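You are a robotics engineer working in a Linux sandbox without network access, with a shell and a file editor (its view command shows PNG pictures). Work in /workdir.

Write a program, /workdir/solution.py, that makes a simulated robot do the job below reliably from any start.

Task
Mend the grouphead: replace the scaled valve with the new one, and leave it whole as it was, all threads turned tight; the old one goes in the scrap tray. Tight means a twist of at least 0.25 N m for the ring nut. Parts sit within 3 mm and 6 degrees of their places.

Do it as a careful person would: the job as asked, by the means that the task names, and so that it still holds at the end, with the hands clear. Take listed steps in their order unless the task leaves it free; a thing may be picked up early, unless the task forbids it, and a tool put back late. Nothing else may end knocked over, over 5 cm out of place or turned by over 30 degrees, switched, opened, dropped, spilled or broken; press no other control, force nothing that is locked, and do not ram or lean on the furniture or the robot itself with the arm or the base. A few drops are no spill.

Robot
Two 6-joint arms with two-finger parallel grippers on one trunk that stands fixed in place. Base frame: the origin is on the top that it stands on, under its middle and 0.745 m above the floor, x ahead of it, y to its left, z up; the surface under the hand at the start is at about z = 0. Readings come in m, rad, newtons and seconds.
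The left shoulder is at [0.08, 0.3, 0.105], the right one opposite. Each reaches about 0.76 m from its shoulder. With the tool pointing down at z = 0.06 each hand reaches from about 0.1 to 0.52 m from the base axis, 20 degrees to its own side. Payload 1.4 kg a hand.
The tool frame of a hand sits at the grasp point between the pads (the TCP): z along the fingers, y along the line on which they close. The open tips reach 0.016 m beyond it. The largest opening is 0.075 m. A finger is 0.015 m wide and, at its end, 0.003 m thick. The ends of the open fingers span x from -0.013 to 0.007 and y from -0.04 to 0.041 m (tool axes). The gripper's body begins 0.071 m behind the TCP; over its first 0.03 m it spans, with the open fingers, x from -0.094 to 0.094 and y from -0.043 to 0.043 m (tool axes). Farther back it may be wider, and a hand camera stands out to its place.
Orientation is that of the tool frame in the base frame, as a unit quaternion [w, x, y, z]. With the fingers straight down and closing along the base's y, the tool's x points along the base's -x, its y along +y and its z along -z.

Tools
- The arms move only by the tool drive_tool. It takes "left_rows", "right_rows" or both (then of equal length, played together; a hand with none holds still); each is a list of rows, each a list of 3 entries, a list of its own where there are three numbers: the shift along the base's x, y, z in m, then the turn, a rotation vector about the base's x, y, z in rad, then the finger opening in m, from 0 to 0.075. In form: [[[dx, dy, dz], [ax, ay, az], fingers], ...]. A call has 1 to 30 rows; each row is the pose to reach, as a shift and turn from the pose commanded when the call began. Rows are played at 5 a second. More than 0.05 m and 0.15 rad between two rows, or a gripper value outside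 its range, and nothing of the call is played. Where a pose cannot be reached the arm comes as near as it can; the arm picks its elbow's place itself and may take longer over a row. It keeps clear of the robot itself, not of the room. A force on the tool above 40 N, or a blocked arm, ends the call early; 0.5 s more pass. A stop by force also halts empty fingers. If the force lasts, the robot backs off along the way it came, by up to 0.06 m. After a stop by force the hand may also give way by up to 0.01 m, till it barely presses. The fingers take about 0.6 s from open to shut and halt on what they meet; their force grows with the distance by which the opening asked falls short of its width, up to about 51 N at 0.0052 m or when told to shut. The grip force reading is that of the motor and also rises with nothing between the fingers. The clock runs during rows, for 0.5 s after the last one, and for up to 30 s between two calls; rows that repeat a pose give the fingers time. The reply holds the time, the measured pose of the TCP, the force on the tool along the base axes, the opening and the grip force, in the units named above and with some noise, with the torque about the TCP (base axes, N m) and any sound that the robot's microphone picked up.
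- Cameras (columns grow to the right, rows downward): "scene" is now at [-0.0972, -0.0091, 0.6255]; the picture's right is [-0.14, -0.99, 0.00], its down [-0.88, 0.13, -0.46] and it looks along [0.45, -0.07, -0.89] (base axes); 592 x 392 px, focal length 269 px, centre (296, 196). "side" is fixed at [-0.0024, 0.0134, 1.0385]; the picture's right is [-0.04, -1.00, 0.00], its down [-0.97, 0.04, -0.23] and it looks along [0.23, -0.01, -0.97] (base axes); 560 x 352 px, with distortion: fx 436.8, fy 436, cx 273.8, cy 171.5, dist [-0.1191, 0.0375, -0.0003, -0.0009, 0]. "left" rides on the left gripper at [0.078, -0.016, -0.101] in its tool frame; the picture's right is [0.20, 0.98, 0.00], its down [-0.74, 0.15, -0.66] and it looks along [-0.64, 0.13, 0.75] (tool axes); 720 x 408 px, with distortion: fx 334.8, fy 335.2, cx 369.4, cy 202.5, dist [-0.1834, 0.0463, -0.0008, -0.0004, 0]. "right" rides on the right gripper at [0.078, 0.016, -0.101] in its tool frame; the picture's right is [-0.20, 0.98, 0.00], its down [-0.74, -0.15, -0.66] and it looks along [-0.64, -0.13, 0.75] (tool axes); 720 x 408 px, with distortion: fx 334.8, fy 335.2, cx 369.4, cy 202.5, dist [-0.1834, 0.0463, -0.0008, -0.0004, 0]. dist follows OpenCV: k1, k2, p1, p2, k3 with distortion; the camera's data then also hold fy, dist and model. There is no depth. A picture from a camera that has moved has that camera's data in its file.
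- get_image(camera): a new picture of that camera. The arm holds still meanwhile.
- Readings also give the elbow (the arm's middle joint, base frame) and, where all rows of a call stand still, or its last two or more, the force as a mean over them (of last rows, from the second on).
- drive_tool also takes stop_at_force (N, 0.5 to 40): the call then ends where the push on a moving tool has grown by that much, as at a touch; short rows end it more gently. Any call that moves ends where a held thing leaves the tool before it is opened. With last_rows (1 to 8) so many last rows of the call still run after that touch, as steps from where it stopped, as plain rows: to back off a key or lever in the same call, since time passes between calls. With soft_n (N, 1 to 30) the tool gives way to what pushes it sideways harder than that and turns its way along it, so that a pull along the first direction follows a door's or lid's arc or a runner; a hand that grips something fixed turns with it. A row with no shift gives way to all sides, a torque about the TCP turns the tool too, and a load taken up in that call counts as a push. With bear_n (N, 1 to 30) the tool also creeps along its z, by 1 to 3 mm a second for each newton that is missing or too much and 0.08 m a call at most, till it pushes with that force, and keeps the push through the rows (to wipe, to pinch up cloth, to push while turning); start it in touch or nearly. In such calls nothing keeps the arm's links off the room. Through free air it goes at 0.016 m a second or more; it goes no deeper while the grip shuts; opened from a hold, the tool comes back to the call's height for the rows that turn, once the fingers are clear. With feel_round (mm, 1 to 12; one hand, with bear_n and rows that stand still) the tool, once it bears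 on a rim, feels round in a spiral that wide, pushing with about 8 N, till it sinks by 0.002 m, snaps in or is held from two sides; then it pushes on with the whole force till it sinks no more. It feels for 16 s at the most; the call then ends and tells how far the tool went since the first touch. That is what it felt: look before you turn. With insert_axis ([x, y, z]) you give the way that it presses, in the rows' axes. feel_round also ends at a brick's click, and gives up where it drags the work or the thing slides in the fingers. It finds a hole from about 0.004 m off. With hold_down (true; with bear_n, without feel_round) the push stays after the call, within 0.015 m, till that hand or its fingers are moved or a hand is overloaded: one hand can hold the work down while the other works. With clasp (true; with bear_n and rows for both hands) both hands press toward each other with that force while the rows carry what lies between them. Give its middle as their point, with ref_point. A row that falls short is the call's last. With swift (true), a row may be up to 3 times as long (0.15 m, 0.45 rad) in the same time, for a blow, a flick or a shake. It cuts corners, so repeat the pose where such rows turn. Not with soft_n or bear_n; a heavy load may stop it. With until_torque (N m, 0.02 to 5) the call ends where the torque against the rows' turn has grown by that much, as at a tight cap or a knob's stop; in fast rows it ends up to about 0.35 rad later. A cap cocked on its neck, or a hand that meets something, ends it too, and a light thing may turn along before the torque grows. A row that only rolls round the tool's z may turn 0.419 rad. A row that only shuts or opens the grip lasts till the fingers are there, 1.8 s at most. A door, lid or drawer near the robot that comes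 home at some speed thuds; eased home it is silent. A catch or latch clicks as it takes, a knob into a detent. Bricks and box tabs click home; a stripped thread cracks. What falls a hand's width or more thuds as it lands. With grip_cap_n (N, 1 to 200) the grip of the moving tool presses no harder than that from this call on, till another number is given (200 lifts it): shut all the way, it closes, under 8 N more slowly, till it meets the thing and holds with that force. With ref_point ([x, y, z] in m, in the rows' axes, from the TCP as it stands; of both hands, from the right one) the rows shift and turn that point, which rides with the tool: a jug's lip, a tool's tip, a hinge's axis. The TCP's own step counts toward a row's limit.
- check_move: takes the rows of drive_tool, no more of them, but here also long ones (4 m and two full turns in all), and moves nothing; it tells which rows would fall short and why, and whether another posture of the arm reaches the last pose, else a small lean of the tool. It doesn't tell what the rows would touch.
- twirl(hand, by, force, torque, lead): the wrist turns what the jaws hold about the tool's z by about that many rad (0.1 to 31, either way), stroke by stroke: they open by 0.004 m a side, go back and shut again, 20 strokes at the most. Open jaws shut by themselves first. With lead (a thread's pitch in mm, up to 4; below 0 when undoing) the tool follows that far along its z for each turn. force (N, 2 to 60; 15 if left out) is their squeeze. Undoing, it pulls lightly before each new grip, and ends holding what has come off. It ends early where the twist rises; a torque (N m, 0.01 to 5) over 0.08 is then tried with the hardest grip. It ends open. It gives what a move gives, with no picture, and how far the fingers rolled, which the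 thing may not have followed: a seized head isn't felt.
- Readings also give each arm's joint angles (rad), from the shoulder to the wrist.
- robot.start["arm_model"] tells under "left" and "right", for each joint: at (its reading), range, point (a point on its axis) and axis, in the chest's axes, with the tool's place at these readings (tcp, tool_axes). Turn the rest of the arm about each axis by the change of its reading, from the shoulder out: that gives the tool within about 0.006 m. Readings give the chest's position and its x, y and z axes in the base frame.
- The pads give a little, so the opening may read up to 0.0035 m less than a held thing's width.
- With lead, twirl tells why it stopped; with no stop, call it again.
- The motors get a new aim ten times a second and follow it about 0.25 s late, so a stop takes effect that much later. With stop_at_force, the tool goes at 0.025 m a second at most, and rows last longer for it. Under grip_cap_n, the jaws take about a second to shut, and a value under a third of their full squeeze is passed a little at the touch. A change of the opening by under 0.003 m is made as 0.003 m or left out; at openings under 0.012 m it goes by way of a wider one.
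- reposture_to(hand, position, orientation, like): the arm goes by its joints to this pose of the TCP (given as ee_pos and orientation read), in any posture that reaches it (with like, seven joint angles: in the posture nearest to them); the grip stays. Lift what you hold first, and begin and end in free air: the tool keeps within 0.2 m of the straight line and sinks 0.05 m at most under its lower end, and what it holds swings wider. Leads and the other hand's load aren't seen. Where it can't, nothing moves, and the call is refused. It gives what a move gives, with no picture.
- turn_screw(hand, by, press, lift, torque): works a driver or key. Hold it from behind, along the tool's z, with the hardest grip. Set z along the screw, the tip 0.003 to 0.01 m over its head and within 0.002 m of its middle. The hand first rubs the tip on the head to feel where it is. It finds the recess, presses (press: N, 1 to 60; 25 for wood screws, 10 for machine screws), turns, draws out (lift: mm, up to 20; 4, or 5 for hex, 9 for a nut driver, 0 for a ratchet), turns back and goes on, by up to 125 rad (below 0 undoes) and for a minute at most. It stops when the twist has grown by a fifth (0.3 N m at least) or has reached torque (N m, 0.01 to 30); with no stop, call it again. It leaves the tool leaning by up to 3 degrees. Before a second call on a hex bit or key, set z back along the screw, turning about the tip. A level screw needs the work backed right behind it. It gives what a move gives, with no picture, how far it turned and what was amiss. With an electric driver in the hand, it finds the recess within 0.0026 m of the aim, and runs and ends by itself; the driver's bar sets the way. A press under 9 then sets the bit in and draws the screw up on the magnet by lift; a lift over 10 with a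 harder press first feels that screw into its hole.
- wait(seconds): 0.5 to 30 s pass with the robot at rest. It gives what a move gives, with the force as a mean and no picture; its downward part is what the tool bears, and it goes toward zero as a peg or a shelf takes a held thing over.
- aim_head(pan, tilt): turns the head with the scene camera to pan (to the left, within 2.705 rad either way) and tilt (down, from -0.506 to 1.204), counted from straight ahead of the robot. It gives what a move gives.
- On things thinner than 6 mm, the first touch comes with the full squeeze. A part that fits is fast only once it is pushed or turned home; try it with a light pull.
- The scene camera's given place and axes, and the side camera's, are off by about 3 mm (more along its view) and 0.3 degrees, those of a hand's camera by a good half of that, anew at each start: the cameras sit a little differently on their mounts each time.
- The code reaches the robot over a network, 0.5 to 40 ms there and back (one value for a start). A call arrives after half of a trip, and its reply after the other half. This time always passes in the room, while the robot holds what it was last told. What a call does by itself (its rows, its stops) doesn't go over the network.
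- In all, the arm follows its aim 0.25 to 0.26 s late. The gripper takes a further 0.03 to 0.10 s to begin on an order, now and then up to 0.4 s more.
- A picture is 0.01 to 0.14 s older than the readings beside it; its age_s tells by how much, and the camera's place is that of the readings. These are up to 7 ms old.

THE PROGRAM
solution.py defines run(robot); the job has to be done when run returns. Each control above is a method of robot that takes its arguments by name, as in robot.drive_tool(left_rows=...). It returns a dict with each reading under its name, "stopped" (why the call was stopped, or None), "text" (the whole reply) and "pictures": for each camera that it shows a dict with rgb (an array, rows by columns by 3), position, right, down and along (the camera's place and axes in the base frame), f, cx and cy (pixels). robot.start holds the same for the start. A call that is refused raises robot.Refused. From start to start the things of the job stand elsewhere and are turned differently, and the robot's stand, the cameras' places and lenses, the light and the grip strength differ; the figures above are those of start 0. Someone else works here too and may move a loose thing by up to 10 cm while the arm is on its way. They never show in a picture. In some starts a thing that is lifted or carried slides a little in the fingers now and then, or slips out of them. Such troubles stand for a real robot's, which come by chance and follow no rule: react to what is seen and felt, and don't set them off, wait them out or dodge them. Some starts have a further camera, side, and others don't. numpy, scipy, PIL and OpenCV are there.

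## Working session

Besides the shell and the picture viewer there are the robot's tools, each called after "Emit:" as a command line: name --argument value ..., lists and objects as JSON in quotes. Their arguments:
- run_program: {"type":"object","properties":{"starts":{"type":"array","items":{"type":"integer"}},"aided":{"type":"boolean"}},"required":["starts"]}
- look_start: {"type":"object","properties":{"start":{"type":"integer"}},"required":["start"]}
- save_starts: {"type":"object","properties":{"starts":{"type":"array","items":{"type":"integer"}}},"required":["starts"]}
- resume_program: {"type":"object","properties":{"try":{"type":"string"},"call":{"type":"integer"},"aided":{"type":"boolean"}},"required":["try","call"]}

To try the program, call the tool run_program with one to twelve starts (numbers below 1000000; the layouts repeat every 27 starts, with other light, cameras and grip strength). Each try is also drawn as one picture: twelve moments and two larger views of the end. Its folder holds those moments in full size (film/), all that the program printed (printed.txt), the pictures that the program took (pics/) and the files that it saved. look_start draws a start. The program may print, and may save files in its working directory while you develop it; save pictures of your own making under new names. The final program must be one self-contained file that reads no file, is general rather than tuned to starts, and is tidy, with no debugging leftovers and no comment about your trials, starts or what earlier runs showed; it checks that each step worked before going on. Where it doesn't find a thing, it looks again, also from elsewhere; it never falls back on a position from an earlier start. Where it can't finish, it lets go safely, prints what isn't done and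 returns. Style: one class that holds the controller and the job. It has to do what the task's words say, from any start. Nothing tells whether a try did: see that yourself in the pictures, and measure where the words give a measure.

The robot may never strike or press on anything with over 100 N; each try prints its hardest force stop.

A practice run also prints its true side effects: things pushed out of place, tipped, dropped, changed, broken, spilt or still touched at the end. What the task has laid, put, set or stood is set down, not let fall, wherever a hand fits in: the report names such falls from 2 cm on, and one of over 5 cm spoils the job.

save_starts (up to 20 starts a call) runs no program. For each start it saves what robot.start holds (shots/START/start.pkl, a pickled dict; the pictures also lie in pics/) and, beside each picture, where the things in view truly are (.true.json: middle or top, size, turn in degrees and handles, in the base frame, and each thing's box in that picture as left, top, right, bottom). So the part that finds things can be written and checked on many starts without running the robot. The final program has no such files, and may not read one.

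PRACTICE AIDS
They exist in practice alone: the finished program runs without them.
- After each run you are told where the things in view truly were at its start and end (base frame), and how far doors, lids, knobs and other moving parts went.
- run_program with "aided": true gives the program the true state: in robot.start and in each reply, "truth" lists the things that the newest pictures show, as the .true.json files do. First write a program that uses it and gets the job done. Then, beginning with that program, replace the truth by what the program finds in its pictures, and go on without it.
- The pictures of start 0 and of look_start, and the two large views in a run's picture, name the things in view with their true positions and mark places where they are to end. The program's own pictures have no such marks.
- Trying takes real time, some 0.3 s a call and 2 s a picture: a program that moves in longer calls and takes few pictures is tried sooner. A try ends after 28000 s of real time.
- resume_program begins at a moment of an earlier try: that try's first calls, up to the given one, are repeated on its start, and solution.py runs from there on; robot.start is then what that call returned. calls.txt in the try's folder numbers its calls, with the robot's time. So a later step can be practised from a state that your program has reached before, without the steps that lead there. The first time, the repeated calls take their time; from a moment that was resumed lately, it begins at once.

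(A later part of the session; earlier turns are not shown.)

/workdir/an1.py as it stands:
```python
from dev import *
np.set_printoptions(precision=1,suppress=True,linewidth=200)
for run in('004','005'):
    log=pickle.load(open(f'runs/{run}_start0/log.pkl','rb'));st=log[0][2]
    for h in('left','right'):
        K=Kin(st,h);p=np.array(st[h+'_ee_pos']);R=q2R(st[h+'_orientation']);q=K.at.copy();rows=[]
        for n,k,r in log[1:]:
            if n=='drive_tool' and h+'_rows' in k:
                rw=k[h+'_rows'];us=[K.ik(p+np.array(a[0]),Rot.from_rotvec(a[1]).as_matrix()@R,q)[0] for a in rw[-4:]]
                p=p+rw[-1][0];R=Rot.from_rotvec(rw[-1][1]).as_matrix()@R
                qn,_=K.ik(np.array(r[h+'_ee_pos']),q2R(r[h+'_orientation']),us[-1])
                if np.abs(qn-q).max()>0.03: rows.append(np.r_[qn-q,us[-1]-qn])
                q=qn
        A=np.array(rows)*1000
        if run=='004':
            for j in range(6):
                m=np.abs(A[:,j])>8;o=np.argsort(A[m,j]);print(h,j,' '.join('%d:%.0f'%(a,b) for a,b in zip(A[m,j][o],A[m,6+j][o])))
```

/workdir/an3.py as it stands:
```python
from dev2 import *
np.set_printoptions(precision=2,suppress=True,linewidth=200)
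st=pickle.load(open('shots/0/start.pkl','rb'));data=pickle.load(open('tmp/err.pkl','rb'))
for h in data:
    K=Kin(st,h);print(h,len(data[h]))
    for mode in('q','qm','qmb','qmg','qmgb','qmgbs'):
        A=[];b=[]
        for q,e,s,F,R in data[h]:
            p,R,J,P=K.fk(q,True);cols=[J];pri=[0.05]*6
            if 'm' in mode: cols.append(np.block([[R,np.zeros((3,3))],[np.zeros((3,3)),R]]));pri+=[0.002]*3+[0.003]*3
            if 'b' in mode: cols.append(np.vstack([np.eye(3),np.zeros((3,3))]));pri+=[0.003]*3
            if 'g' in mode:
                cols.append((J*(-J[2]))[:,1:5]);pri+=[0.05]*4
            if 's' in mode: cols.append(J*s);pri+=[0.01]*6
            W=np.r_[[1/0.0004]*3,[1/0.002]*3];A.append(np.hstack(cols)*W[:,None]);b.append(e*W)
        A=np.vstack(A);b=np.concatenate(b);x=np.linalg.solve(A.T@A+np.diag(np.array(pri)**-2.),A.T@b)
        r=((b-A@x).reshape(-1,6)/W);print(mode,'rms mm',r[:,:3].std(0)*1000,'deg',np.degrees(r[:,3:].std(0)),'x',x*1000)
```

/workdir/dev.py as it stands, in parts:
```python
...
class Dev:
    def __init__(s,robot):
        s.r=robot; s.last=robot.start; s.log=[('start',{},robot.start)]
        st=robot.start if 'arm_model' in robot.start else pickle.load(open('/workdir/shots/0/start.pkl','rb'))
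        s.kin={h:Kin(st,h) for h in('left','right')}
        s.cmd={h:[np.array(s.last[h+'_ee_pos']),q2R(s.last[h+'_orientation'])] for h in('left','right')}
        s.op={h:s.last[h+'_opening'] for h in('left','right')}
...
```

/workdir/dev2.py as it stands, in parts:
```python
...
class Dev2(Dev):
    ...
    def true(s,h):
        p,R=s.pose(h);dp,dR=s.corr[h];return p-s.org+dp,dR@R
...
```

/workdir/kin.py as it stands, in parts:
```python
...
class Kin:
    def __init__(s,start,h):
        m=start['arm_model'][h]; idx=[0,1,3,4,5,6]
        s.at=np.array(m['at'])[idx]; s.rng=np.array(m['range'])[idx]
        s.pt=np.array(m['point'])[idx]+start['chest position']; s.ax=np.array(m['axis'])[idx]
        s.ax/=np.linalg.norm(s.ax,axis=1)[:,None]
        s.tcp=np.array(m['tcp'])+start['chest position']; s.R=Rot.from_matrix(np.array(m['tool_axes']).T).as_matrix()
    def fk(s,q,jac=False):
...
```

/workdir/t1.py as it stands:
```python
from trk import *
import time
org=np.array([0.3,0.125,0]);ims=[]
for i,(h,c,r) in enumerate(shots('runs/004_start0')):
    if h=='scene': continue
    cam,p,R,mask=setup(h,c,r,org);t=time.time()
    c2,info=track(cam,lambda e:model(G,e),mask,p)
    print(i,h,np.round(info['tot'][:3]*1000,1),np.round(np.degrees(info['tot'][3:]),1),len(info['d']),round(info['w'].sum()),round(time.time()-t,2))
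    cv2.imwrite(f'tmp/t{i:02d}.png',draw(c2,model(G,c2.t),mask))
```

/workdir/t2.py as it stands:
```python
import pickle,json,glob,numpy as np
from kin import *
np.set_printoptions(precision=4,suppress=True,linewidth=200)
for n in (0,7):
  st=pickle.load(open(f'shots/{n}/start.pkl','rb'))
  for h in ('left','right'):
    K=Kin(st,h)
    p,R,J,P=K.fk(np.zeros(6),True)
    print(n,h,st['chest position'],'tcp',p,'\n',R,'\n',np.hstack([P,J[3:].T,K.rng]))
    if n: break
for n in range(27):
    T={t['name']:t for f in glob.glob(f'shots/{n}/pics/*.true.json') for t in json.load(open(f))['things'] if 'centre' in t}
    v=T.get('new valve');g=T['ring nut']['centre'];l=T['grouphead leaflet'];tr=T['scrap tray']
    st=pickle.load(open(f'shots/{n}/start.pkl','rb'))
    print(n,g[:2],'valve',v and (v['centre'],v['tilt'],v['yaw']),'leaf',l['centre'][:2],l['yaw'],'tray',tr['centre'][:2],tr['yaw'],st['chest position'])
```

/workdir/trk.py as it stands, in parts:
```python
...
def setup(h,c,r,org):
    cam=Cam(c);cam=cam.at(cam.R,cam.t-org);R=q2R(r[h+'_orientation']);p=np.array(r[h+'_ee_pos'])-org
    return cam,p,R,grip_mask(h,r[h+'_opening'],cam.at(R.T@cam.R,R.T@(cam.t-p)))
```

View /workdir/runs/010_start0/film.png

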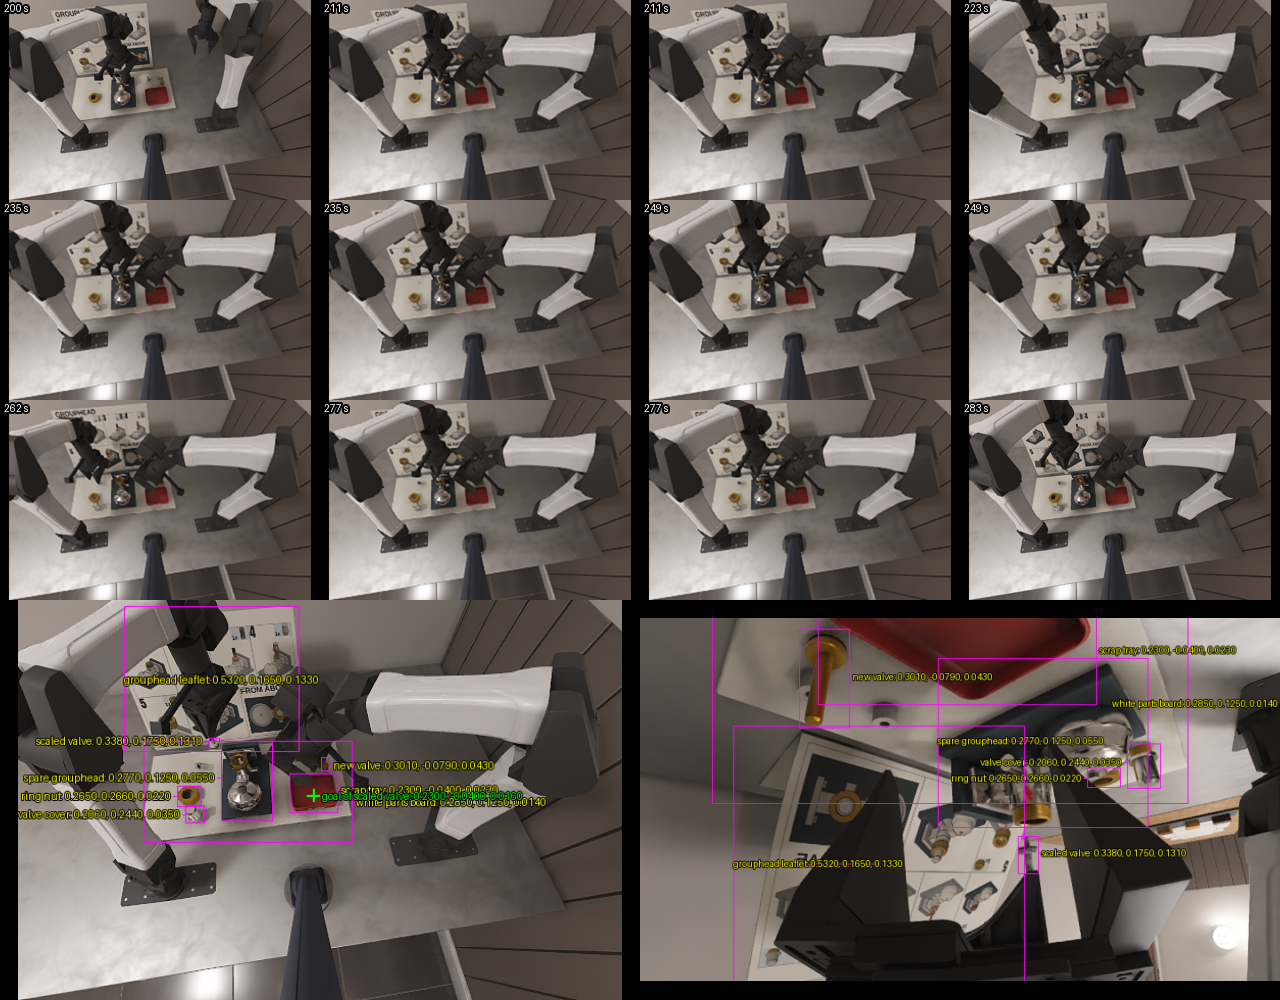

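```bash
mkdir -p /workdir/src /workdir/old; cd /workdir; mv an1.py an2.py an3.py t1.py t2.py ba.py old/; cat > src/b_geometry.py <<'E'

# ---------------------------------------------------------------- geometry
# Poses are 4 x 4 matrices; these functions also take stacks of them.

def spin(vector):
    vector = np.asarray(vector, float)
    return Rotation.from_rotvec(vector.reshape(-1, 3)).as_matrix().reshape(vector.shape + (3,))


def pose(position=(0, 0, 0), rotation=np.eye(3)):
    position, rotation = np.asarray(position, float), np.asarray(rotation, float)
    result = np.zeros(np.broadcast_shapes(position.shape[:-1], rotation.shape[:-2]) + (4, 4))
    result[..., :3, :3], result[..., :3, 3], result[..., 3, 3] = rotation, position, 1
    return result


def turn(axis, angle):
    return pose(rotation=spin(np.multiply.outer(angle, axis)))


def rise(height):
    return pose(np.multiply.outer(height, Z))


def flat(place):
    """The pose for (x, y, yaw) on the table."""
    place = np.asarray(place, float)
    return pose(place * [1, 1, 0], spin(place * Z))


def inverse(frame):
    return np.linalg.inv(frame)


def carry(frame, points):
    return points @ np.swapaxes(frame[..., :3, :3], -1, -2) + frame[..., None, :3, 3]


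def length(vector):
    return np.linalg.norm(vector, axis=-1)


def unit(vector):
    return vector / (length(vector)[..., None] + 1e-12)


def turn_between(first, second):
    return Rotation.from_matrix(second[..., :3, :3] @ np.swapaxes(first[..., :3, :3], -1, -2)).as_rotvec()


def aligned(direction, onto):
    """The shortest rotation that takes one direction onto another."""
    axis = np.cross(direction, onto)
    angle = np.arctan2(length(axis), direction @ onto)
    return spin((unit(axis) if length(axis) > 1e-9 else X) * angle)


def blend(first, second, shares):
    """Poses on the straight way from one pose to another."""
    shares = np.asarray(shares, float)[:, None]
    return pose(first[:3, 3] + shares * (second[:3, 3] - first[:3, 3]),
                spin(shares * turn_between(first, second)) @ first[:3, :3])


def box(frame, low, high):
    low, high = np.array(low), np.array(high)
    return inverse(frame @ pose((low + high) / 2)), (high - low) / 2


def cylinder(frame, x, y, bottom, top, radius):
    return inverse(frame @ pose([x, y, (bottom + top) / 2])), np.array([radius, (top - bottom) / 2])


def distance(solids, points):
    """Signed distance of each point from the nearest of the boxes and cylinders."""
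    shape, points = points.shape[:-1], points.reshape(-1, 3).T.astype(np.float32)
    nearest = np.full(points.shape[1], 1.0, np.float32)
    for into, half in solids:
        into = into.astype(np.float32)
        local = np.abs(into[:3, :3] @ points + into[:3, 3:])
        if len(half) == 2:
            local = np.stack([np.hypot(local[0], local[1]), local[2]])
        local -= half[:, None].astype(np.float32)
        nearest = np.minimum(nearest, np.sqrt((np.maximum(local, 0) ** 2).sum(0)) + np.minimum(local.max(0), 0))
    return nearest.reshape(shape)


def in_sight(solids, points, eye, skip=0.004, slack=0.0):
    """Which points the eye sees past the solids."""
    steps = skip + 0.2 * np.linspace(0, 1, 40) ** 2
    way = eye - points
    along = np.minimum(steps, length(way)[:, None])[..., None] * unit(way)[:, None]
    return distance(solids, points[:, None] + along).min(1) > slack


# -------------------------------------------------------------- kinematics

def read_chain(start, hand):
    """Link offsets, joint axes and limits of an arm with all its joints at zero."""
    model = start['arm_model'][hand]
    at, points, axes, limits = (np.array(model[key], float)[JOINTS] for key in ('at', 'point', 'axis', 'range'))
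    frame = pose(start['chest position'], np.transpose(start['chest axes']))
    for i, (point, axis) in enumerate(zip(points.copy(), axes.copy())):
        points[i], axes[i] = carry(frame, point[None])[0], np.round(frame[:3, :3] @ axis)
        frame = frame @ pose(point) @ turn(unit(axis), -at[i]) @ pose(-point)
    tool = frame @ pose(model['tcp'], np.transpose(model['tool_axes']))
    points[4:, 0], points[:, 1] = points[5, 0], points[0, 1]
    return Record(offsets=np.diff(points, axis=0, prepend=0), axes=axes, limits=limits,
                  tool=pose(tool[:3, 3] - points[5], np.round(tool[:3, :3])))


def link_frames(chain, joints):
    """The frames after each of the six joints, then that of the tool."""
    frames = [np.eye(4)]
    for i in range(6):
        frames.append(frames[-1] @ pose(chain.offsets[i], spin(joints[..., i, None] * chain.axes[i])))
    return frames[1:] + [frames[-1] @ chain.tool]


def solve_joints(chain, tool):
    """Closed-form inverse kinematics; a pose beyond the arm's length gives joints outside their limits."""
    wrist = tool @ inverse(chain.tool)
    reach = wrist[..., :3, 3] - chain.offsets[0]
    heading = np.arctan2(reach[..., 1], reach[..., 0])
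    rest = spin(-heading[..., None] * Z) @ wrist[..., :3, :3]
    side = chain.axes[4, 0]
    pitch = np.arctan2(side * rest[..., 0, 1], side * rest[..., 2, 1]) % (2 * np.pi)
    shoulder, upper, fore, neck = (offset[2] + 1j * offset[0] for offset in chain.offsets[1:5])
    span = reach[..., 2] + 1j * length(reach[..., :2]) - shoulder - neck * np.exp(1j * pitch)
    cosine = (abs(span) ** 2 - abs(upper) ** 2 - abs(fore) ** 2) / (2 * abs(upper * fore))
    elbow = np.where(cosine < 0.98, np.arccos(np.clip(cosine, -1, 1)) - np.angle(fore / upper), -1)
    lift = np.angle(span / (upper + fore * np.exp(1j * elbow)))
    return np.stack([heading * chain.axes[0, 2], lift, elbow, pitch - lift - elbow,
                     np.arccos(np.clip(rest[..., 1, 1], -1, 1)),
                     np.arctan2(side * rest[..., 1, 0], -side * rest[..., 1, 2])], -1)


def joint_room(chain, joints):
    return np.minimum(joints - chain.limits[:, 0], chain.limits[:, 1] - joints).min(-1)

E
cat > src/c_vision.py <<'E'

# ------------------------------------------------------------------ vision
# An edge point is a row: position, direction along the edge, outward direction, kind.

def read_view(picture):
    """A picture with its lens, its given pose and the channels in which edges are sought."""
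    rgb = picture['rgb'].astype(np.float32)
    red, green, blue = np.moveaxis(rgb + 12, 2, 0)
    grey = np.log((red + green + blue) / 3)
    axes = Rotation.from_matrix(np.transpose([picture['right'], picture['down'], picture['along']])).as_matrix()
    return Record(rgb=rgb, frame=pose(picture['position'], axes), blind=np.zeros(grey.shape, np.uint8),
                  focal=np.array([picture['f'], picture.get('fy', picture['f'])]),
                  centre=np.array([picture['cx'], picture['cy']]), lens=np.array(picture.get('dist', np.zeros(5))),
                  channels={DARK: grey, LIGHT: -grey, ANY: grey,
                            BRASS: np.log(blue / green), RED: np.log(green / red)})


def distort(view, xy):
    k1, k2, p1, p2, k3 = view.lens
    x, y = xy[..., 0], xy[..., 1]
    r2 = np.minimum(x * x + y * y, 4)
    gain = 1 + r2 * (k1 + r2 * (k2 + r2 * k3))
    return np.stack([x * gain + 2 * p1 * x * y + p2 * (r2 + 2 * x * x),
                     y * gain + 2 * p2 * x * y + p1 * (r2 + 2 * y * y)], -1)


def pixels(view, points):
    """Pixels of points given in the camera's frame."""
    return distort(view, points[..., :2] / np.maximum(points[..., 2:], 1e-3)) * view.focal + view.centre


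def project(view, points):
    return pixels(view, carry(inverse(view.frame), points))


def on_level(view, pixel, height):
    """Where the rays through pixels meet a level plane."""
    seen = (np.asarray(pixel, float) - view.centre) / view.focal
    xy = seen.copy()
    for _ in range(30):
        xy += seen - distort(view, xy)
    ray = np.concatenate([xy, np.ones_like(xy[..., :1])], -1) @ view.frame[:3, :3].T
    return view.frame[:3, 3] + ray * (height - view.frame[2, 3]) / np.minimum(ray[..., 2:], -1e-3)


def sample(image, pixel, outside=0.0):
    where = pixel.astype(np.float32).reshape(-1, pixel.shape[-2], 2)
    values = cv2.remap(image, where, None, cv2.INTER_LINEAR, borderMode=cv2.BORDER_CONSTANT, borderValue=outside)
    return values.reshape(pixel.shape[:-1] + image.shape[2:])


def unseen(view, pixel):
    return sample(view.blind, pixel, 1) > 0


def paint(view, image, corners):
    """Fill the convex hull of points, given in the camera's frame, into an image."""
    shares = np.linspace(0, 1, 5)[:, None, None, None]
    points = (corners[:, None] * shares + corners[None] * (1 - shares)).reshape(-1, 3)
    points = points[points[:, 2] > 0.3 * length(points)]
    if len(points) > 2:
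        cv2.fillConvexPoly(image, cv2.convexHull(np.round(pixels(view, points)).astype(np.int32)), 1)


def line(first, last, outward, kind, step):
    first, last = np.array(first, float), np.array(last, float)
    count = max(1, round(length(last - first) / step))
    points = first + (np.arange(count)[:, None] + 0.5) / count * (last - first)
    return np.hstack([points, np.tile(np.r_[unit(last - first), outward, kind], (count, 1))])


def circle(centre, radius, kind, step):
    count = max(8, round(2 * np.pi * radius / step))
    outward = spin(np.outer(np.arange(count) * 2 * np.pi / count, Z))[:, :, 0]
    return np.hstack([centre + radius * outward, np.cross(Z, outward), outward, np.full((count, 1), kind)])


def block_outline(low, high, rounding, eye, kind, step):
    """The silhouette of a block with rounded edges."""
    corners, axes, edges = (np.array(low) + rounding, np.array(high) - rounding), np.eye(3), []
    for k, side_i, side_j in product(range(3), (0, 1), (0, 1)):
        i, j = (k + 1) % 3, (k + 2) % 3
        first = corners[0].copy()
        first[i], first[j] = corners[side_i][i], corners[side_j][j]
        last = first + axes[k] * (corners[1] - corners[0])
        out_i, out_j = axes[i] * (2 * side_i - 1), axes[j] * (2 * side_j - 1)
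        bearing = (eye - first) @ (out_i + 1j * out_j)
        for angle in np.angle(bearing) + np.array([-1, 1]) * np.arccos(min(1, rounding / abs(bearing))):
            if np.cos(angle) > 0 and np.sin(angle) > 0:
                outward = out_i * np.cos(angle) + out_j * np.sin(angle)
                edges.append(line(first + rounding * outward, last + rounding * outward, outward, kind, step))
    return np.vstack(edges + [np.zeros((0, 10))])


def lathe_solids(frame, sections):
    return [cylinder(frame, 0, 0, bottom, top, radius) for bottom, top, radius, _ in sections]


def lathe_outline(sections, eye, step):
    """The silhouette of a turned part, given as (bottom, top, radius, kind) sections along z."""
    edges, away = [], length(eye[:2])
    for bottom, top, radius, kind in sections:
        if away > 1.1 * radius:
            for angle in np.arctan2(eye[1], eye[0]) + np.array([-1, 1]) * np.arccos(radius / away):
                outward = np.array([np.cos(angle), np.sin(angle), 0])
                edges.append(line(radius * outward + bottom * Z, radius * outward + top * Z, outward, kind, step))
        for height, sign in ((bottom, -1), (top, 1)):
            rim = circle(height * Z, radius, kind, step)
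            sight = eye - rim[:, :3]
            contour = ((sight * rim[:, 6:9]).sum(1) > 0) != (sign * sight[:, 2] > 0)
            rim[:, 6:9] = unit(rim[:, 6:9] + sign * Z)
            edges.append(rim[contour])
    edges = np.vstack(edges)
    solids = lathe_solids(np.eye(4), sections)
    free = distance(solids, edges[:, :3] + 0.0006 * edges[:, 6:9]) > 0.0003
    return edges[free & in_sight(solids, edges[:, :3], eye, 0.001, -0.0002)]


def edge_response(view, pixel, normal, kinds, reach):
    """How well each place along each edge point's normal looks like that edge, in half pixels."""
    offsets = np.arange(-reach - 1, reach + 1.01, 0.5)
    across = pixel[:, None] + offsets[:, None] * normal[:, None]
    along = (normal[:, ::-1] * [1, -1])[:, None]
    response = np.zeros((len(pixel), len(offsets) - 4), np.float32)
    for kind in np.unique(kinds):
        rows = kinds == kind
        profile = sum(sample(view.channels[kind], across[rows] + k * along[rows], np.nan) for k in (-1, 0, 1)) / 3
        step = np.nan_to_num(profile[:, 4:] + profile[:, 3:-1] - profile[:, 1:-3] - profile[:, :-4]) / 2
        response[rows] = np.abs(step) if kind == ANY else step
    return offsets[2:-2], response * ~unseen(view, across[:, 2:-2])


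def nearest_peaks(offsets, response, spread):
    """Offset and strength of the best response near the middle of each row."""
    left, middle, right = response[:, :-2], response[:, 1:-1], response[:, 2:]
    merit = middle * ((middle >= left) & (middle > right)) * np.exp(-0.5 * (offsets[1:-1] / spread) ** 2)
    best = np.arange(len(response)), merit.argmax(1)
    left, middle, right = left[best], middle[best], right[best]
    between = np.clip(0.5 * (left - right) / np.minimum(left - 2 * middle + right, -1e-9), -1, 1)
    return offsets[1:-1][best[1]] + 0.5 * between, middle * (merit[best] > 0)


def linearise(view, bodies, state, basis):
    """Pixels, normals and kinds of the visible edge points, and their shift along each basis column."""
    states = state + 1e-3 * np.vstack([0 * state, basis.T])
    points, edges, owner = [], [], []
    for index, (place, outline) in enumerate(bodies):
        frames = place(states)
        own = outline(inverse(frames[0])[:3, 3])
        own = own[carry(frames[0], own[:, :3])[:, 2] > 0.02]
        ahead, beside = (carry(frames[0], own[:, :3] + 1e-4 * own[:, k:k + 3]) for k in (3, 6))
        points.append(np.concatenate([carry(frames, own[:, :3]), [ahead, beside]]))
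        edges.append(own)
        owner += [index] * len(own)
    pixel, kinds = pixels(view, np.concatenate(points, 1)), np.vstack(edges)[:, 9]
    if not len(kinds):
        return None
    normal = unit(pixel[-2] - pixel[0])[:, ::-1] * [1, -1]
    normal *= np.where(((pixel[-1] - pixel[0]) * normal).sum(1) < 0, -1, 1)[:, None]
    shift = ((pixel[1:-2] - pixel[0]) * normal).sum(2).T / 1e-3
    seen = ~unseen(view, pixel[0]) & (np.abs(pixel[0] - view.centre) < view.centre + 20).all(1)
    if seen.sum() < 6:
        return None
    return Record(pixel=pixel[0][seen], normal=normal[seen], kinds=kinds[seen], shift=shift[seen],
                  owner=np.array(owner)[seen])


def search_edges(view, edges, offset, scale):
    """Sample steps from the prior, shrunk by scale, and home in on the one that covers most edges."""
    reach = int(np.clip(3 * scale * np.percentile(length(edges.shift), 80), 5, 70))
    blur = max(1.0, reach / 12)
    offsets, response = edge_response(view, edges.pixel, edges.normal, edges.kinds, reach)
    response = cv2.dilate(np.clip(response, 0, 0.3), np.ones((1, int(2 * blur) | 1)))
    response = cv2.GaussianBlur(response, (0, 1), 2 * blur)
    axes = np.linalg.svd(edges.shift, full_matrices=False)[2][:10]
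    shift, random = edges.shift @ axes.T, np.random.default_rng(0)
    middle, spread = np.zeros(len(axes)), scale ** 2 * np.eye(len(axes))
    for _ in range(6):
        steps = random.multivariate_normal(middle, spread, 1200)
        columns = np.clip(np.round(2 * (steps @ shift.T + reach)).astype(int), 0, len(offsets) - 1)
        merit = response[np.arange(len(response)), columns].mean(1) - 0.0015 * length(offset + steps @ axes) ** 2
        best = steps[np.argsort(-merit)[:30]]
        middle, spread = best.mean(0), 1.5 * np.cov(best.T) + 1e-4 * scale ** 2 * np.eye(len(axes))
    return best[0] @ axes


def fit_edges(view, bodies, mean, cov, noise=0.7):
    """Refine a Gaussian belief so that the bodies' outlines lie on edges in the picture.

    Each body is a pair of functions: its poses in the camera's frame for a stack of states, and
    its edge points for an eye position. The result also tells how many points found their edge.
    """
    values, vectors = np.linalg.eigh(cov)
    basis = (vectors * np.sqrt(np.maximum(values, 0)))[:, values > 1e-14]
    offset, nothing = np.zeros(basis.shape[1]), np.zeros(len(bodies))
    failed = Record(mean=mean, cov=cov, found=nothing, share=nothing, strength=nothing, surprise=0.0)
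    for scale in (1.0, 0.4, 0.15):
        edges = linearise(view, bodies, mean + basis @ offset, basis)
        if edges is None:
            return failed
        if scale * np.percentile(length(edges.shift), 80) < 1.2:
            break
        offset += search_edges(view, edges, offset, scale)
    for reach, width in ((5, 2.0), (4, 1.4), (3, 1.0), (3, 0.9)):
        edges = linearise(view, bodies, mean + basis @ offset, basis)
        if edges is None:
            return failed
        miss, strength = nearest_peaks(*edge_response(view, edges.pixel, edges.normal, edges.kinds, reach), reach / 1.5)
        trust, step = np.clip((strength - 0.02) / 0.1, 0, 1), 0 * offset
        for _ in range(5):
            weight = trust / (1 + ((miss - edges.shift @ step) / width) ** 2) ** 2 / noise ** 2
            information = (edges.shift.T * weight) @ edges.shift + np.eye(len(offset))
            step = np.linalg.solve(information, (edges.shift.T * weight) @ miss - offset)
        offset += step
    hit = (np.abs(miss - edges.shift @ step) < 1.2) & (strength > 0.05)
    count, found, total = (np.bincount(edges.owner, w, len(bodies)) for w in (None, hit, hit * np.minimum(strength, 0.4)))
    return Record(mean=mean + basis @ offset, cov=basis @ np.linalg.inv(information) @ basis.T, found=found,
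                  share=found / np.maximum(count, 1), strength=total / np.maximum(count, 1), surprise=length(offset))

E
cat > src/a_head.py <<'E'
from itertools import product
from types import SimpleNamespace as Record

import cv2
import numpy as np
from scipy.spatial.transform import Rotation

X, Y, Z = np.eye(3)
HANDS = ('left', 'right')
JOINTS = [0, 1, 3, 4, 5, 6]
DARK, LIGHT, ANY, BRASS, RED = range(5)
E
cat > lib.py <<'E'
import glob,pickle,json
exec(''.join(open(f).read() for f in sorted(glob.glob('/workdir/src/*.py'))))
np.set_printoptions(precision=4,suppress=True,linewidth=200)
def start(n): return pickle.load(open(f'/workdir/shots/{n}/start.pkl','rb'))
def truth(n): return {t['name']:t for f in glob.glob(f'/workdir/shots/{n}/pics/*.true.json') for t in json.load(open(f))['things'] if 'centre' in t}
def bgr(view,sc=2,g=0.75): return cv2.resize((255*(view.rgb[...,::-1]/255.)**g).astype(np.uint8),None,fx=sc,fy=sc,interpolation=cv2.INTER_CUBIC)
def dots(im,px,sc=2,col=(0,255,0)):
    for p in px:
        x,y=np.round((p+.5)*sc-.5).astype(int)
        if 0<=y<im.shape[0]-1 and 0<=x<im.shape[1]-1: im[y:y+2,x:x+2]=col
    return im
def tile(ims,cols,out):
    H=max(i.shape[0] for i in ims);W=max(i.shape[1] for i in ims);M=np.zeros(((len(ims)+cols-1)//cols*H,cols*W,3),np.uint8)
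    for k,i in enumerate(ims): M[k//cols*H:k//cols*H+i.shape[0],k%cols*W:k%cols*W+i.shape[1]]=i
    cv2.imwrite(out,M)
def label(im,t): cv2.putText(im,str(t),(4,15),0,0.5,(0,255,0),1);return im
E
cat > t.py <<'E'
from lib import *
st=start(0)
for h in HANDS:
    c=read_chain(st,h);print(c)
    q=np.array(st[h+'_joint angles'])[JOINTS];T=link_frames(c,q)[-1];print(T[:3,3],st[h+'_ee_pos'],solve_joints(c,T)-q)
    Q=np.random.uniform(-.5,.5,(1000,6))+q;print(np.median(np.abs(solve_joints(c,link_frames(c,Q)[-1])-Q).max(1)),np.abs(solve_joints(c,link_frames(c,Q)[-1])-Q).max())
ms=[]
for n in range(27):
    st=start(n)
    for h in HANDS:
        v=read_view(st['pictures'][h]);w,x,y,z=st[h+'_orientation'];T=pose(st[h+'_ee_pos'],Rotation.from_quat([x,y,z,w]).as_matrix())
        M=inverse(T)@v.frame;ms.append(np.r_[M[:3,3],Rotation.from_matrix(M[:3,:3]).as_rotvec()])
ms=np.array(ms);print(ms[::2].mean(0).round(5).tolist(),ms[1::2].mean(0).round(5).tolist(),ms[::2].std(0))
# leaflet rectification
ims=[]
for n in (0,2,9,16,20,24):
    st=start(n);v=read_view(st['pictures']['scene']);l=truth(n)['grouphead leaflet']
    F=flat([*l['centre'][:2],np.radians(l['yaw']+90)])@pose([-0.0965,0,0])@turn(Y,np.radians(27))
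    a,b=np.meshgrid(np.arange(0.24,-0.24,-0.001),np.arange(0.33,-0.03,-0.001))
    P=np.stack([0*a,a,b],-1);ims.append(label(sample(v.rgb,project(v,carry(F,P)))[...,::-1].astype(np.uint8).copy(),n))
tile(ims,3,'tmp/a.png')
E
python t.py
```

```text
namespace(offsets=array([[ 0.0601,  0.2999,  0.064 ],
       [ 0.02  ,  0.    ,  0.0409],
       [-0.    ,  0.    ,  0.2641],
       [-0.06  ,  0.    ,  0.2449],
       [-0.0001,  0.    ,  0.074 ],
       [ 0.    ,  0.    , -0.    ]]), axes=array([[ 0.,  0., -1.],
       [ 0.,  1.,  0.],
       [ 0.,  1., -0.],
       [ 0.,  1., -0.],
       [-1.,  0., -0.],
       [ 0.,  1.,  0.]]), limits=array([[-2.5831,  3.0194],
       [-1.5359,  2.0595],
       [ 0.0349,  3.0543],
       [-1.5359,  1.5359],
       [ 0.0349,  3.1067],
       [-2.0595,  2.0595]]), tool=array([[ 1.    , -0.    , -0.    ,  0.044 ],
       [-0.    ,  0.    , -1.    , -0.1663],
       [ 0.    ,  1.    , -0.    , -0.    ],
       [ 0.    ,  0.    ,  0.    ,  1.    ]]))
[0.3977 0.2944 0.1163] [0.3975, 0.2943, 0.1161] [ 0. -0. -0.  0. -0.  0.]
2.5708966265580724e-05 5.35251098763706e-05
namespace(offsets=array([[ 0.0601, -0.3001,  0.064 ],
       [ 0.02  ,  0.    ,  0.0409],
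       [-0.    ,  0.    ,  0.2641],
       [-0.06  ,  0.    ,  0.245 ],
       [-0.    ,  0.    ,  0.074 ],
       [ 0.    ,  0.    ,  0.    ]]), axes=array([[ 0.,  0.,  1.],
       [ 0.,  1.,  0.],
       [ 0.,  1.,  0.],
       [ 0.,  1., -0.],
       [ 1., -0., -0.],
       [ 0.,  1.,  0.]]), limits=array([[-2.5831,  3.0194],
       [-1.5359,  2.0595],
       [ 0.0349,  3.0543],
       [-1.5359,  1.5359],
       [ 0.0349,  3.1067],
       [-2.0595,  2.0595]]), tool=array([[ 1.    , -0.    ,  0.    ,  0.044 ],
       [-0.    ,  0.    ,  1.    ,  0.1663],
       [-0.    , -1.    ,  0.    , -0.    ],
       [ 0.    ,  0.    ,  0.    ,  1.    ]]))
[ 0.3986 -0.2957  0.1207] [0.398, -0.2952, 0.1209] [-0.0001  0.      0.     -0.      0.     -0.0001]
0.00012270532300340253 0.0002148864898723346
[0.07767, -0.0161, -0.10167, -0.59902, -0.4883, 1.30384] [0.0778, 0.01613, -0.10163, -0.5151, -0.63183, 1.68999] [0.0002 0.0002 0.0002 0.0012 0.001  0.0013]
```

View /workdir/tmp/a.png

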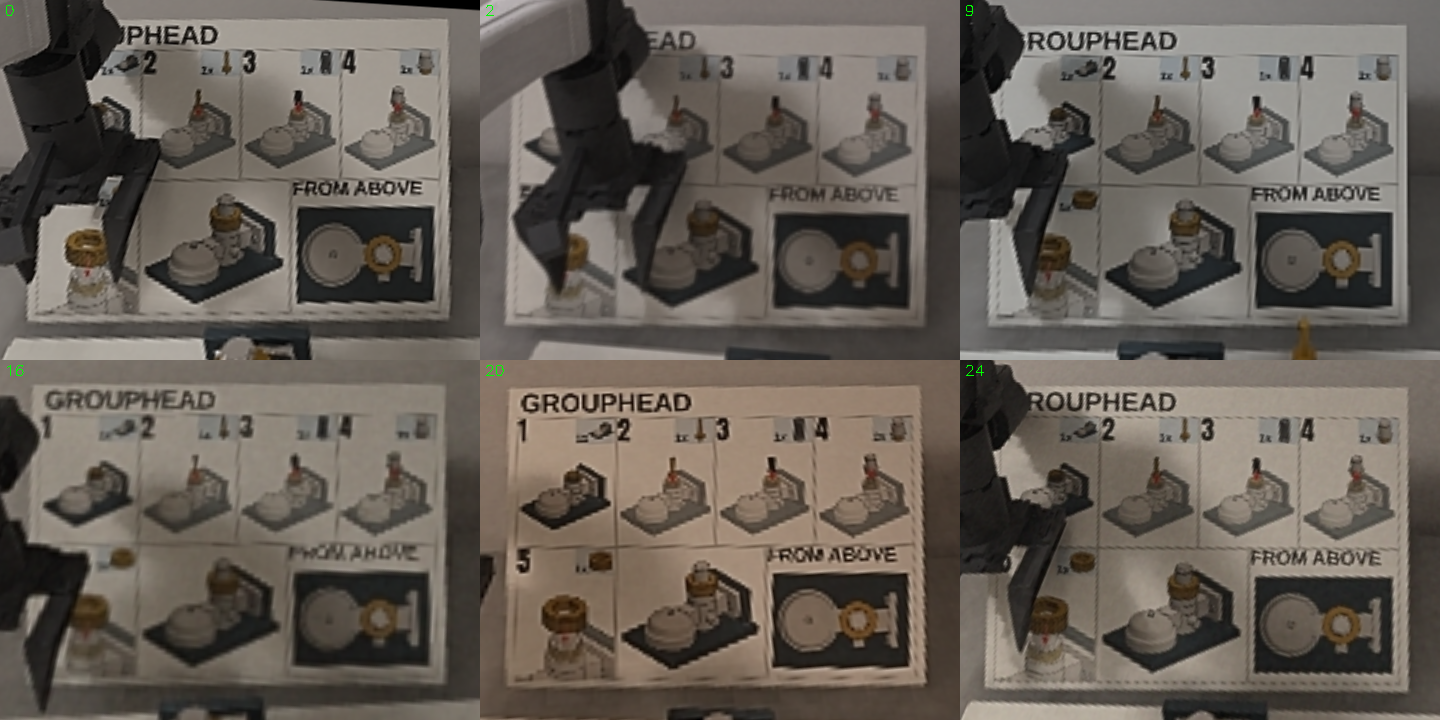

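```bash
cd /workdir; cat > t.py <<'E'
from lib import *
MOUNT={'left':pose([0.07773,-0.0161,-0.10165],spin([-0.59902,-0.4883,1.30384])),'right':pose([0.07773,0.0161,-0.10165],spin([-0.5151,-0.63183,1.68999]))}
# polyline round the finger: outer edge (y free), tip, far edge (x free)
V=np.array([[8.3,12.3,-24],[8.3,7.5,-13.7],[8.3,4.6,-1],[8.3,2.1,12.3],[7,0,13.4],[-4,0,13.4],[-12,0,0],[-24,0,-14]])/1000
segs=[(1,2,Y),(2,3,Y),(4,5,Z),(5,6,-X),(6,7,-X)]
def outline(V,op):
    E=[]
    for s in(-1,1):
        for a,b,o in segs:
            f=np.array([1,s,1]);E.append(line((V[a]+Y*op/2)*f,(V[b]+Y*op/2)*f,o*f,DARK,0.002))
    return np.vstack(E)
views=[(h,read_view(start(n)['pictures'][h]),start(n)[h+'_opening']) for n in range(27) for h in HANDS]
free=[(1,1),(2,1),(3,1),(4,2),(5,0),(5,2),(6,0),(7,0)]
def place(h): return lambda xs: inverse(MOUNT[h]@pose(xs[:,:3],spin(xs[:,3:6])))
C=np.diag([0.0017]*3+[0.003]*3)**2
for it in range(4):
    A=np.eye(len(free))*1e3;b=np.zeros(len(free));ms=[];sh=[];res=[]
    for h,v,op in views:
        body=[(place(h),lambda eye:outline(V,op))]
        f=fit_edges(v,body,np.zeros(6),C,0.5);ms.append(f.mean);sh.append(f.share[0])
        e=linearise(v,body,f.mean,np.sqrt(C));m,s=nearest_peaks(*edge_response(v,e.pixel,e.normal,e.kinds,4),3)
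        T=place(h)(f.mean[None])[0];Jv=[]
        for i,k in free:
            V2=V.copy();V2[i,k]+=1e-6;Jv.append(((pixels(v,carry(T,outline(V2,op)[:,:3]))-e.pixel)*e.normal).sum(1)/1e-6)
        Jv=np.array(Jv).T;w=np.clip((s-.03)/.1,0,1)/(1+m**2)/.25;res.append(np.where(w>1,m,np.nan))
        J=e.shift;H=np.linalg.inv((J.T*w)@J+np.eye(6));g=(J.T*w)@m-f.mean/np.sqrt(np.diag(C));B=(Jv.T*w)@J
        A+=(Jv.T*w)@Jv-B@H@B.T;b+=(Jv.T*w)@m-B@H@g
    d=np.linalg.solve(A,b)
    for (i,k),x in zip(free,d): V[i,k]+=x
    ms=np.array(ms);print(np.round(d*1000,2),np.mean(sh),np.min(sh),'mean',ms[::2].mean(0),ms[1::2].mean(0),'sd',ms.std(0),np.nanstd(res))
print((V*1000).round(2).tolist());print(np.nanmean(res,0).round(1))
ims=[]
for i in(0,1,14,21):
    h,v,op=views[i];im=dots(bgr(v,3),pixels(v,carry(place(h)(ms[i][None])[0],outline(V,op)[:,:3])),3);ims.append(im[330:750,600:1600])
tile(ims,2,'tmp/a.png')
E
python t.py
```

```text
Traceback (most recent call last):
  File "/workdir/t.py", line 24, in <module>
    V2=V.copy();V2[i,k]+=1e-6;Jv.append(((pixels(v,carry(T,outline(V2,op)[:,:3]))-e.pixel)*e.normal).sum(1)/1e-6)
                                          ~~~~~~~~~~~~~~~~~~~~~~~~~~~~~~~~~~~~~~~^~~~~~~~
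ValueError: operands could not be broadcast together with shapes (72,2) (74,2) 
```

View /workdir/tmp/a.png

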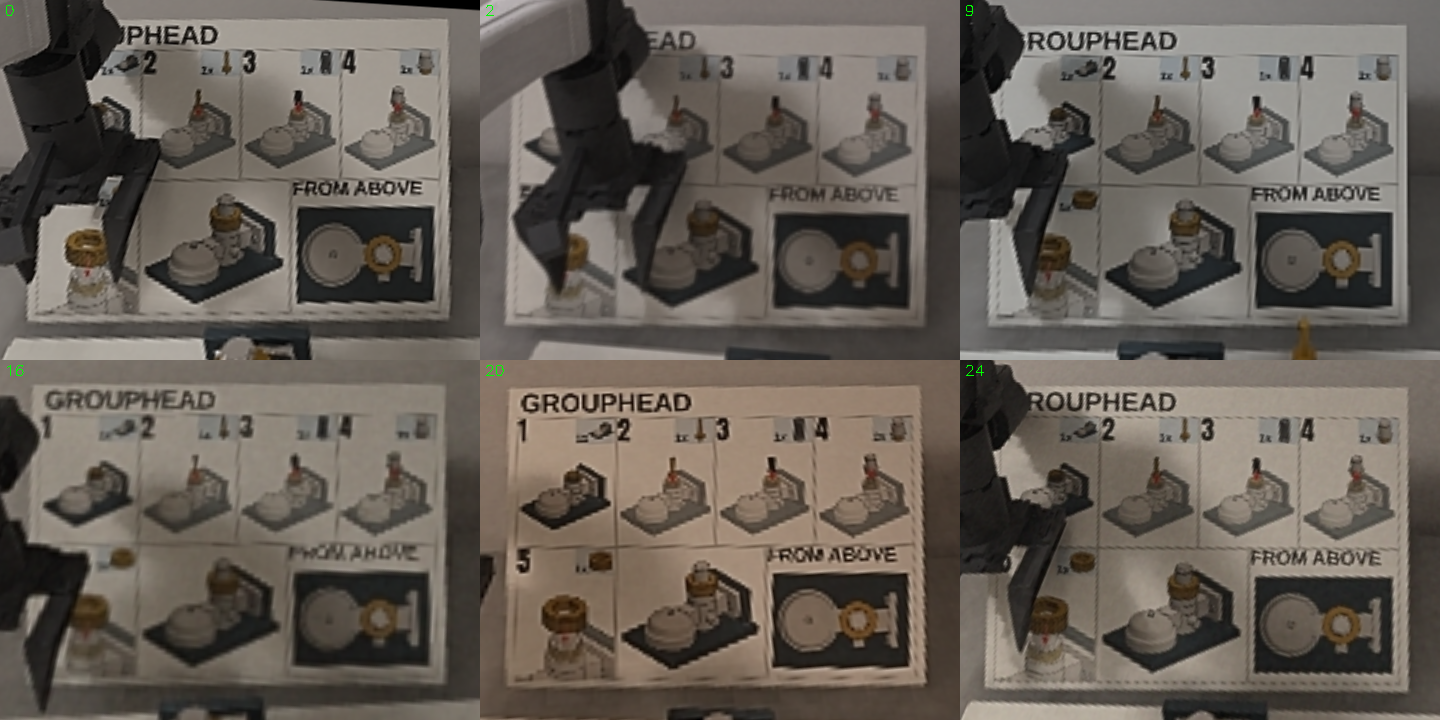

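```bash
cd /workdir; sed -i 's/o\*f,DARK,0.002))/o*f,DARK,length(V[a]-V[b])\/7))/' t.py; python t.py
```

```text
[-0.54  0.11  0.16  0.51  0.72  0.34 -3.28 -1.46] 0.8809523809523808 0.6857142857142857 mean [ 0.0007 -0.0005 -0.0019 -0.0024 -0.0004 -0.0031] [-0.0006 -0.0008 -0.0016 -0.0027  0.0002  0.0011] sd [0.0012 0.001  0.0021 0.0005 0.0006 0.0023] 0.5816980538124253
[ 0.05  0.05  0.11  0.42 -0.01  0.55 -0.72 -0.11] 0.9677248677248677 0.7857142857142857 mean [ 0.0007 -0.0004 -0.0014  0.0005 -0.0003 -0.0025] [-0.0005 -0.0007 -0.0011  0.     -0.0003  0.0012] sd [0.0011 0.001  0.0021 0.0007 0.0007 0.0023] 0.20114610092645893
[-0.02 -0.04 -0.02 -0.03 -0.03 -0.02 -0.01  0.05] 0.9687830687830689 0.8 mean [ 0.0007 -0.0006 -0.0009  0.001  -0.0005 -0.0025] [-0.0005 -0.0009 -0.0007  0.0005 -0.0002  0.0013] sd [0.0012 0.001  0.0021 0.0007 0.0008 0.0023] 0.191219499802912
[-0.   -0.   -0.    0.   -0.    0.01 -0.01  0.  ] 0.9693121693121692 0.8 mean [ 0.0007 -0.0006 -0.0009  0.0009 -0.0006 -0.0026] [-0.0005 -0.0009 -0.0007  0.0005 -0.0002  0.0015] sd [0.0012 0.001  0.0021 0.0007 0.0008 0.0024] 0.18975147559535388
[[8.3, 12.3, -24.0], [8.3, 6.99, -13.7], [8.3, 4.72, -1.0], [8.3, 2.34, 12.3], [7.0, 0.0, 14.3], [-3.32, 0.0, 14.28], [-16.02, 0.0, 0.0], [-25.51, 0.0, -14.0]]
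[ 0.1 -0.  -0.   0.   0.   0.   0.1  0.1  0.1  0.   0.1  0.1  0.1  0.1 -0.2  0.   0.   0.   0.1  0.1 -0.   0.   0.1  0.1  0.1  0.1  0.1  0.1  0.1  0.1  0.  -0.   0.1 -0.1 -0.1  0.1 -0.  -0.1 -0.
 -0.  -0.1 -0.1 -0.  -0.1 -0.  -0.1 -0.1 -0.1 -0.1 -0.  -0.  -0.   0.  -0.   0.  -0.1 -0.   0.   0.1  0.1  0.1  0.   0.  -0.  -0.1 -0.1 -0.1 -0.2 -0.2 -0.2]
```

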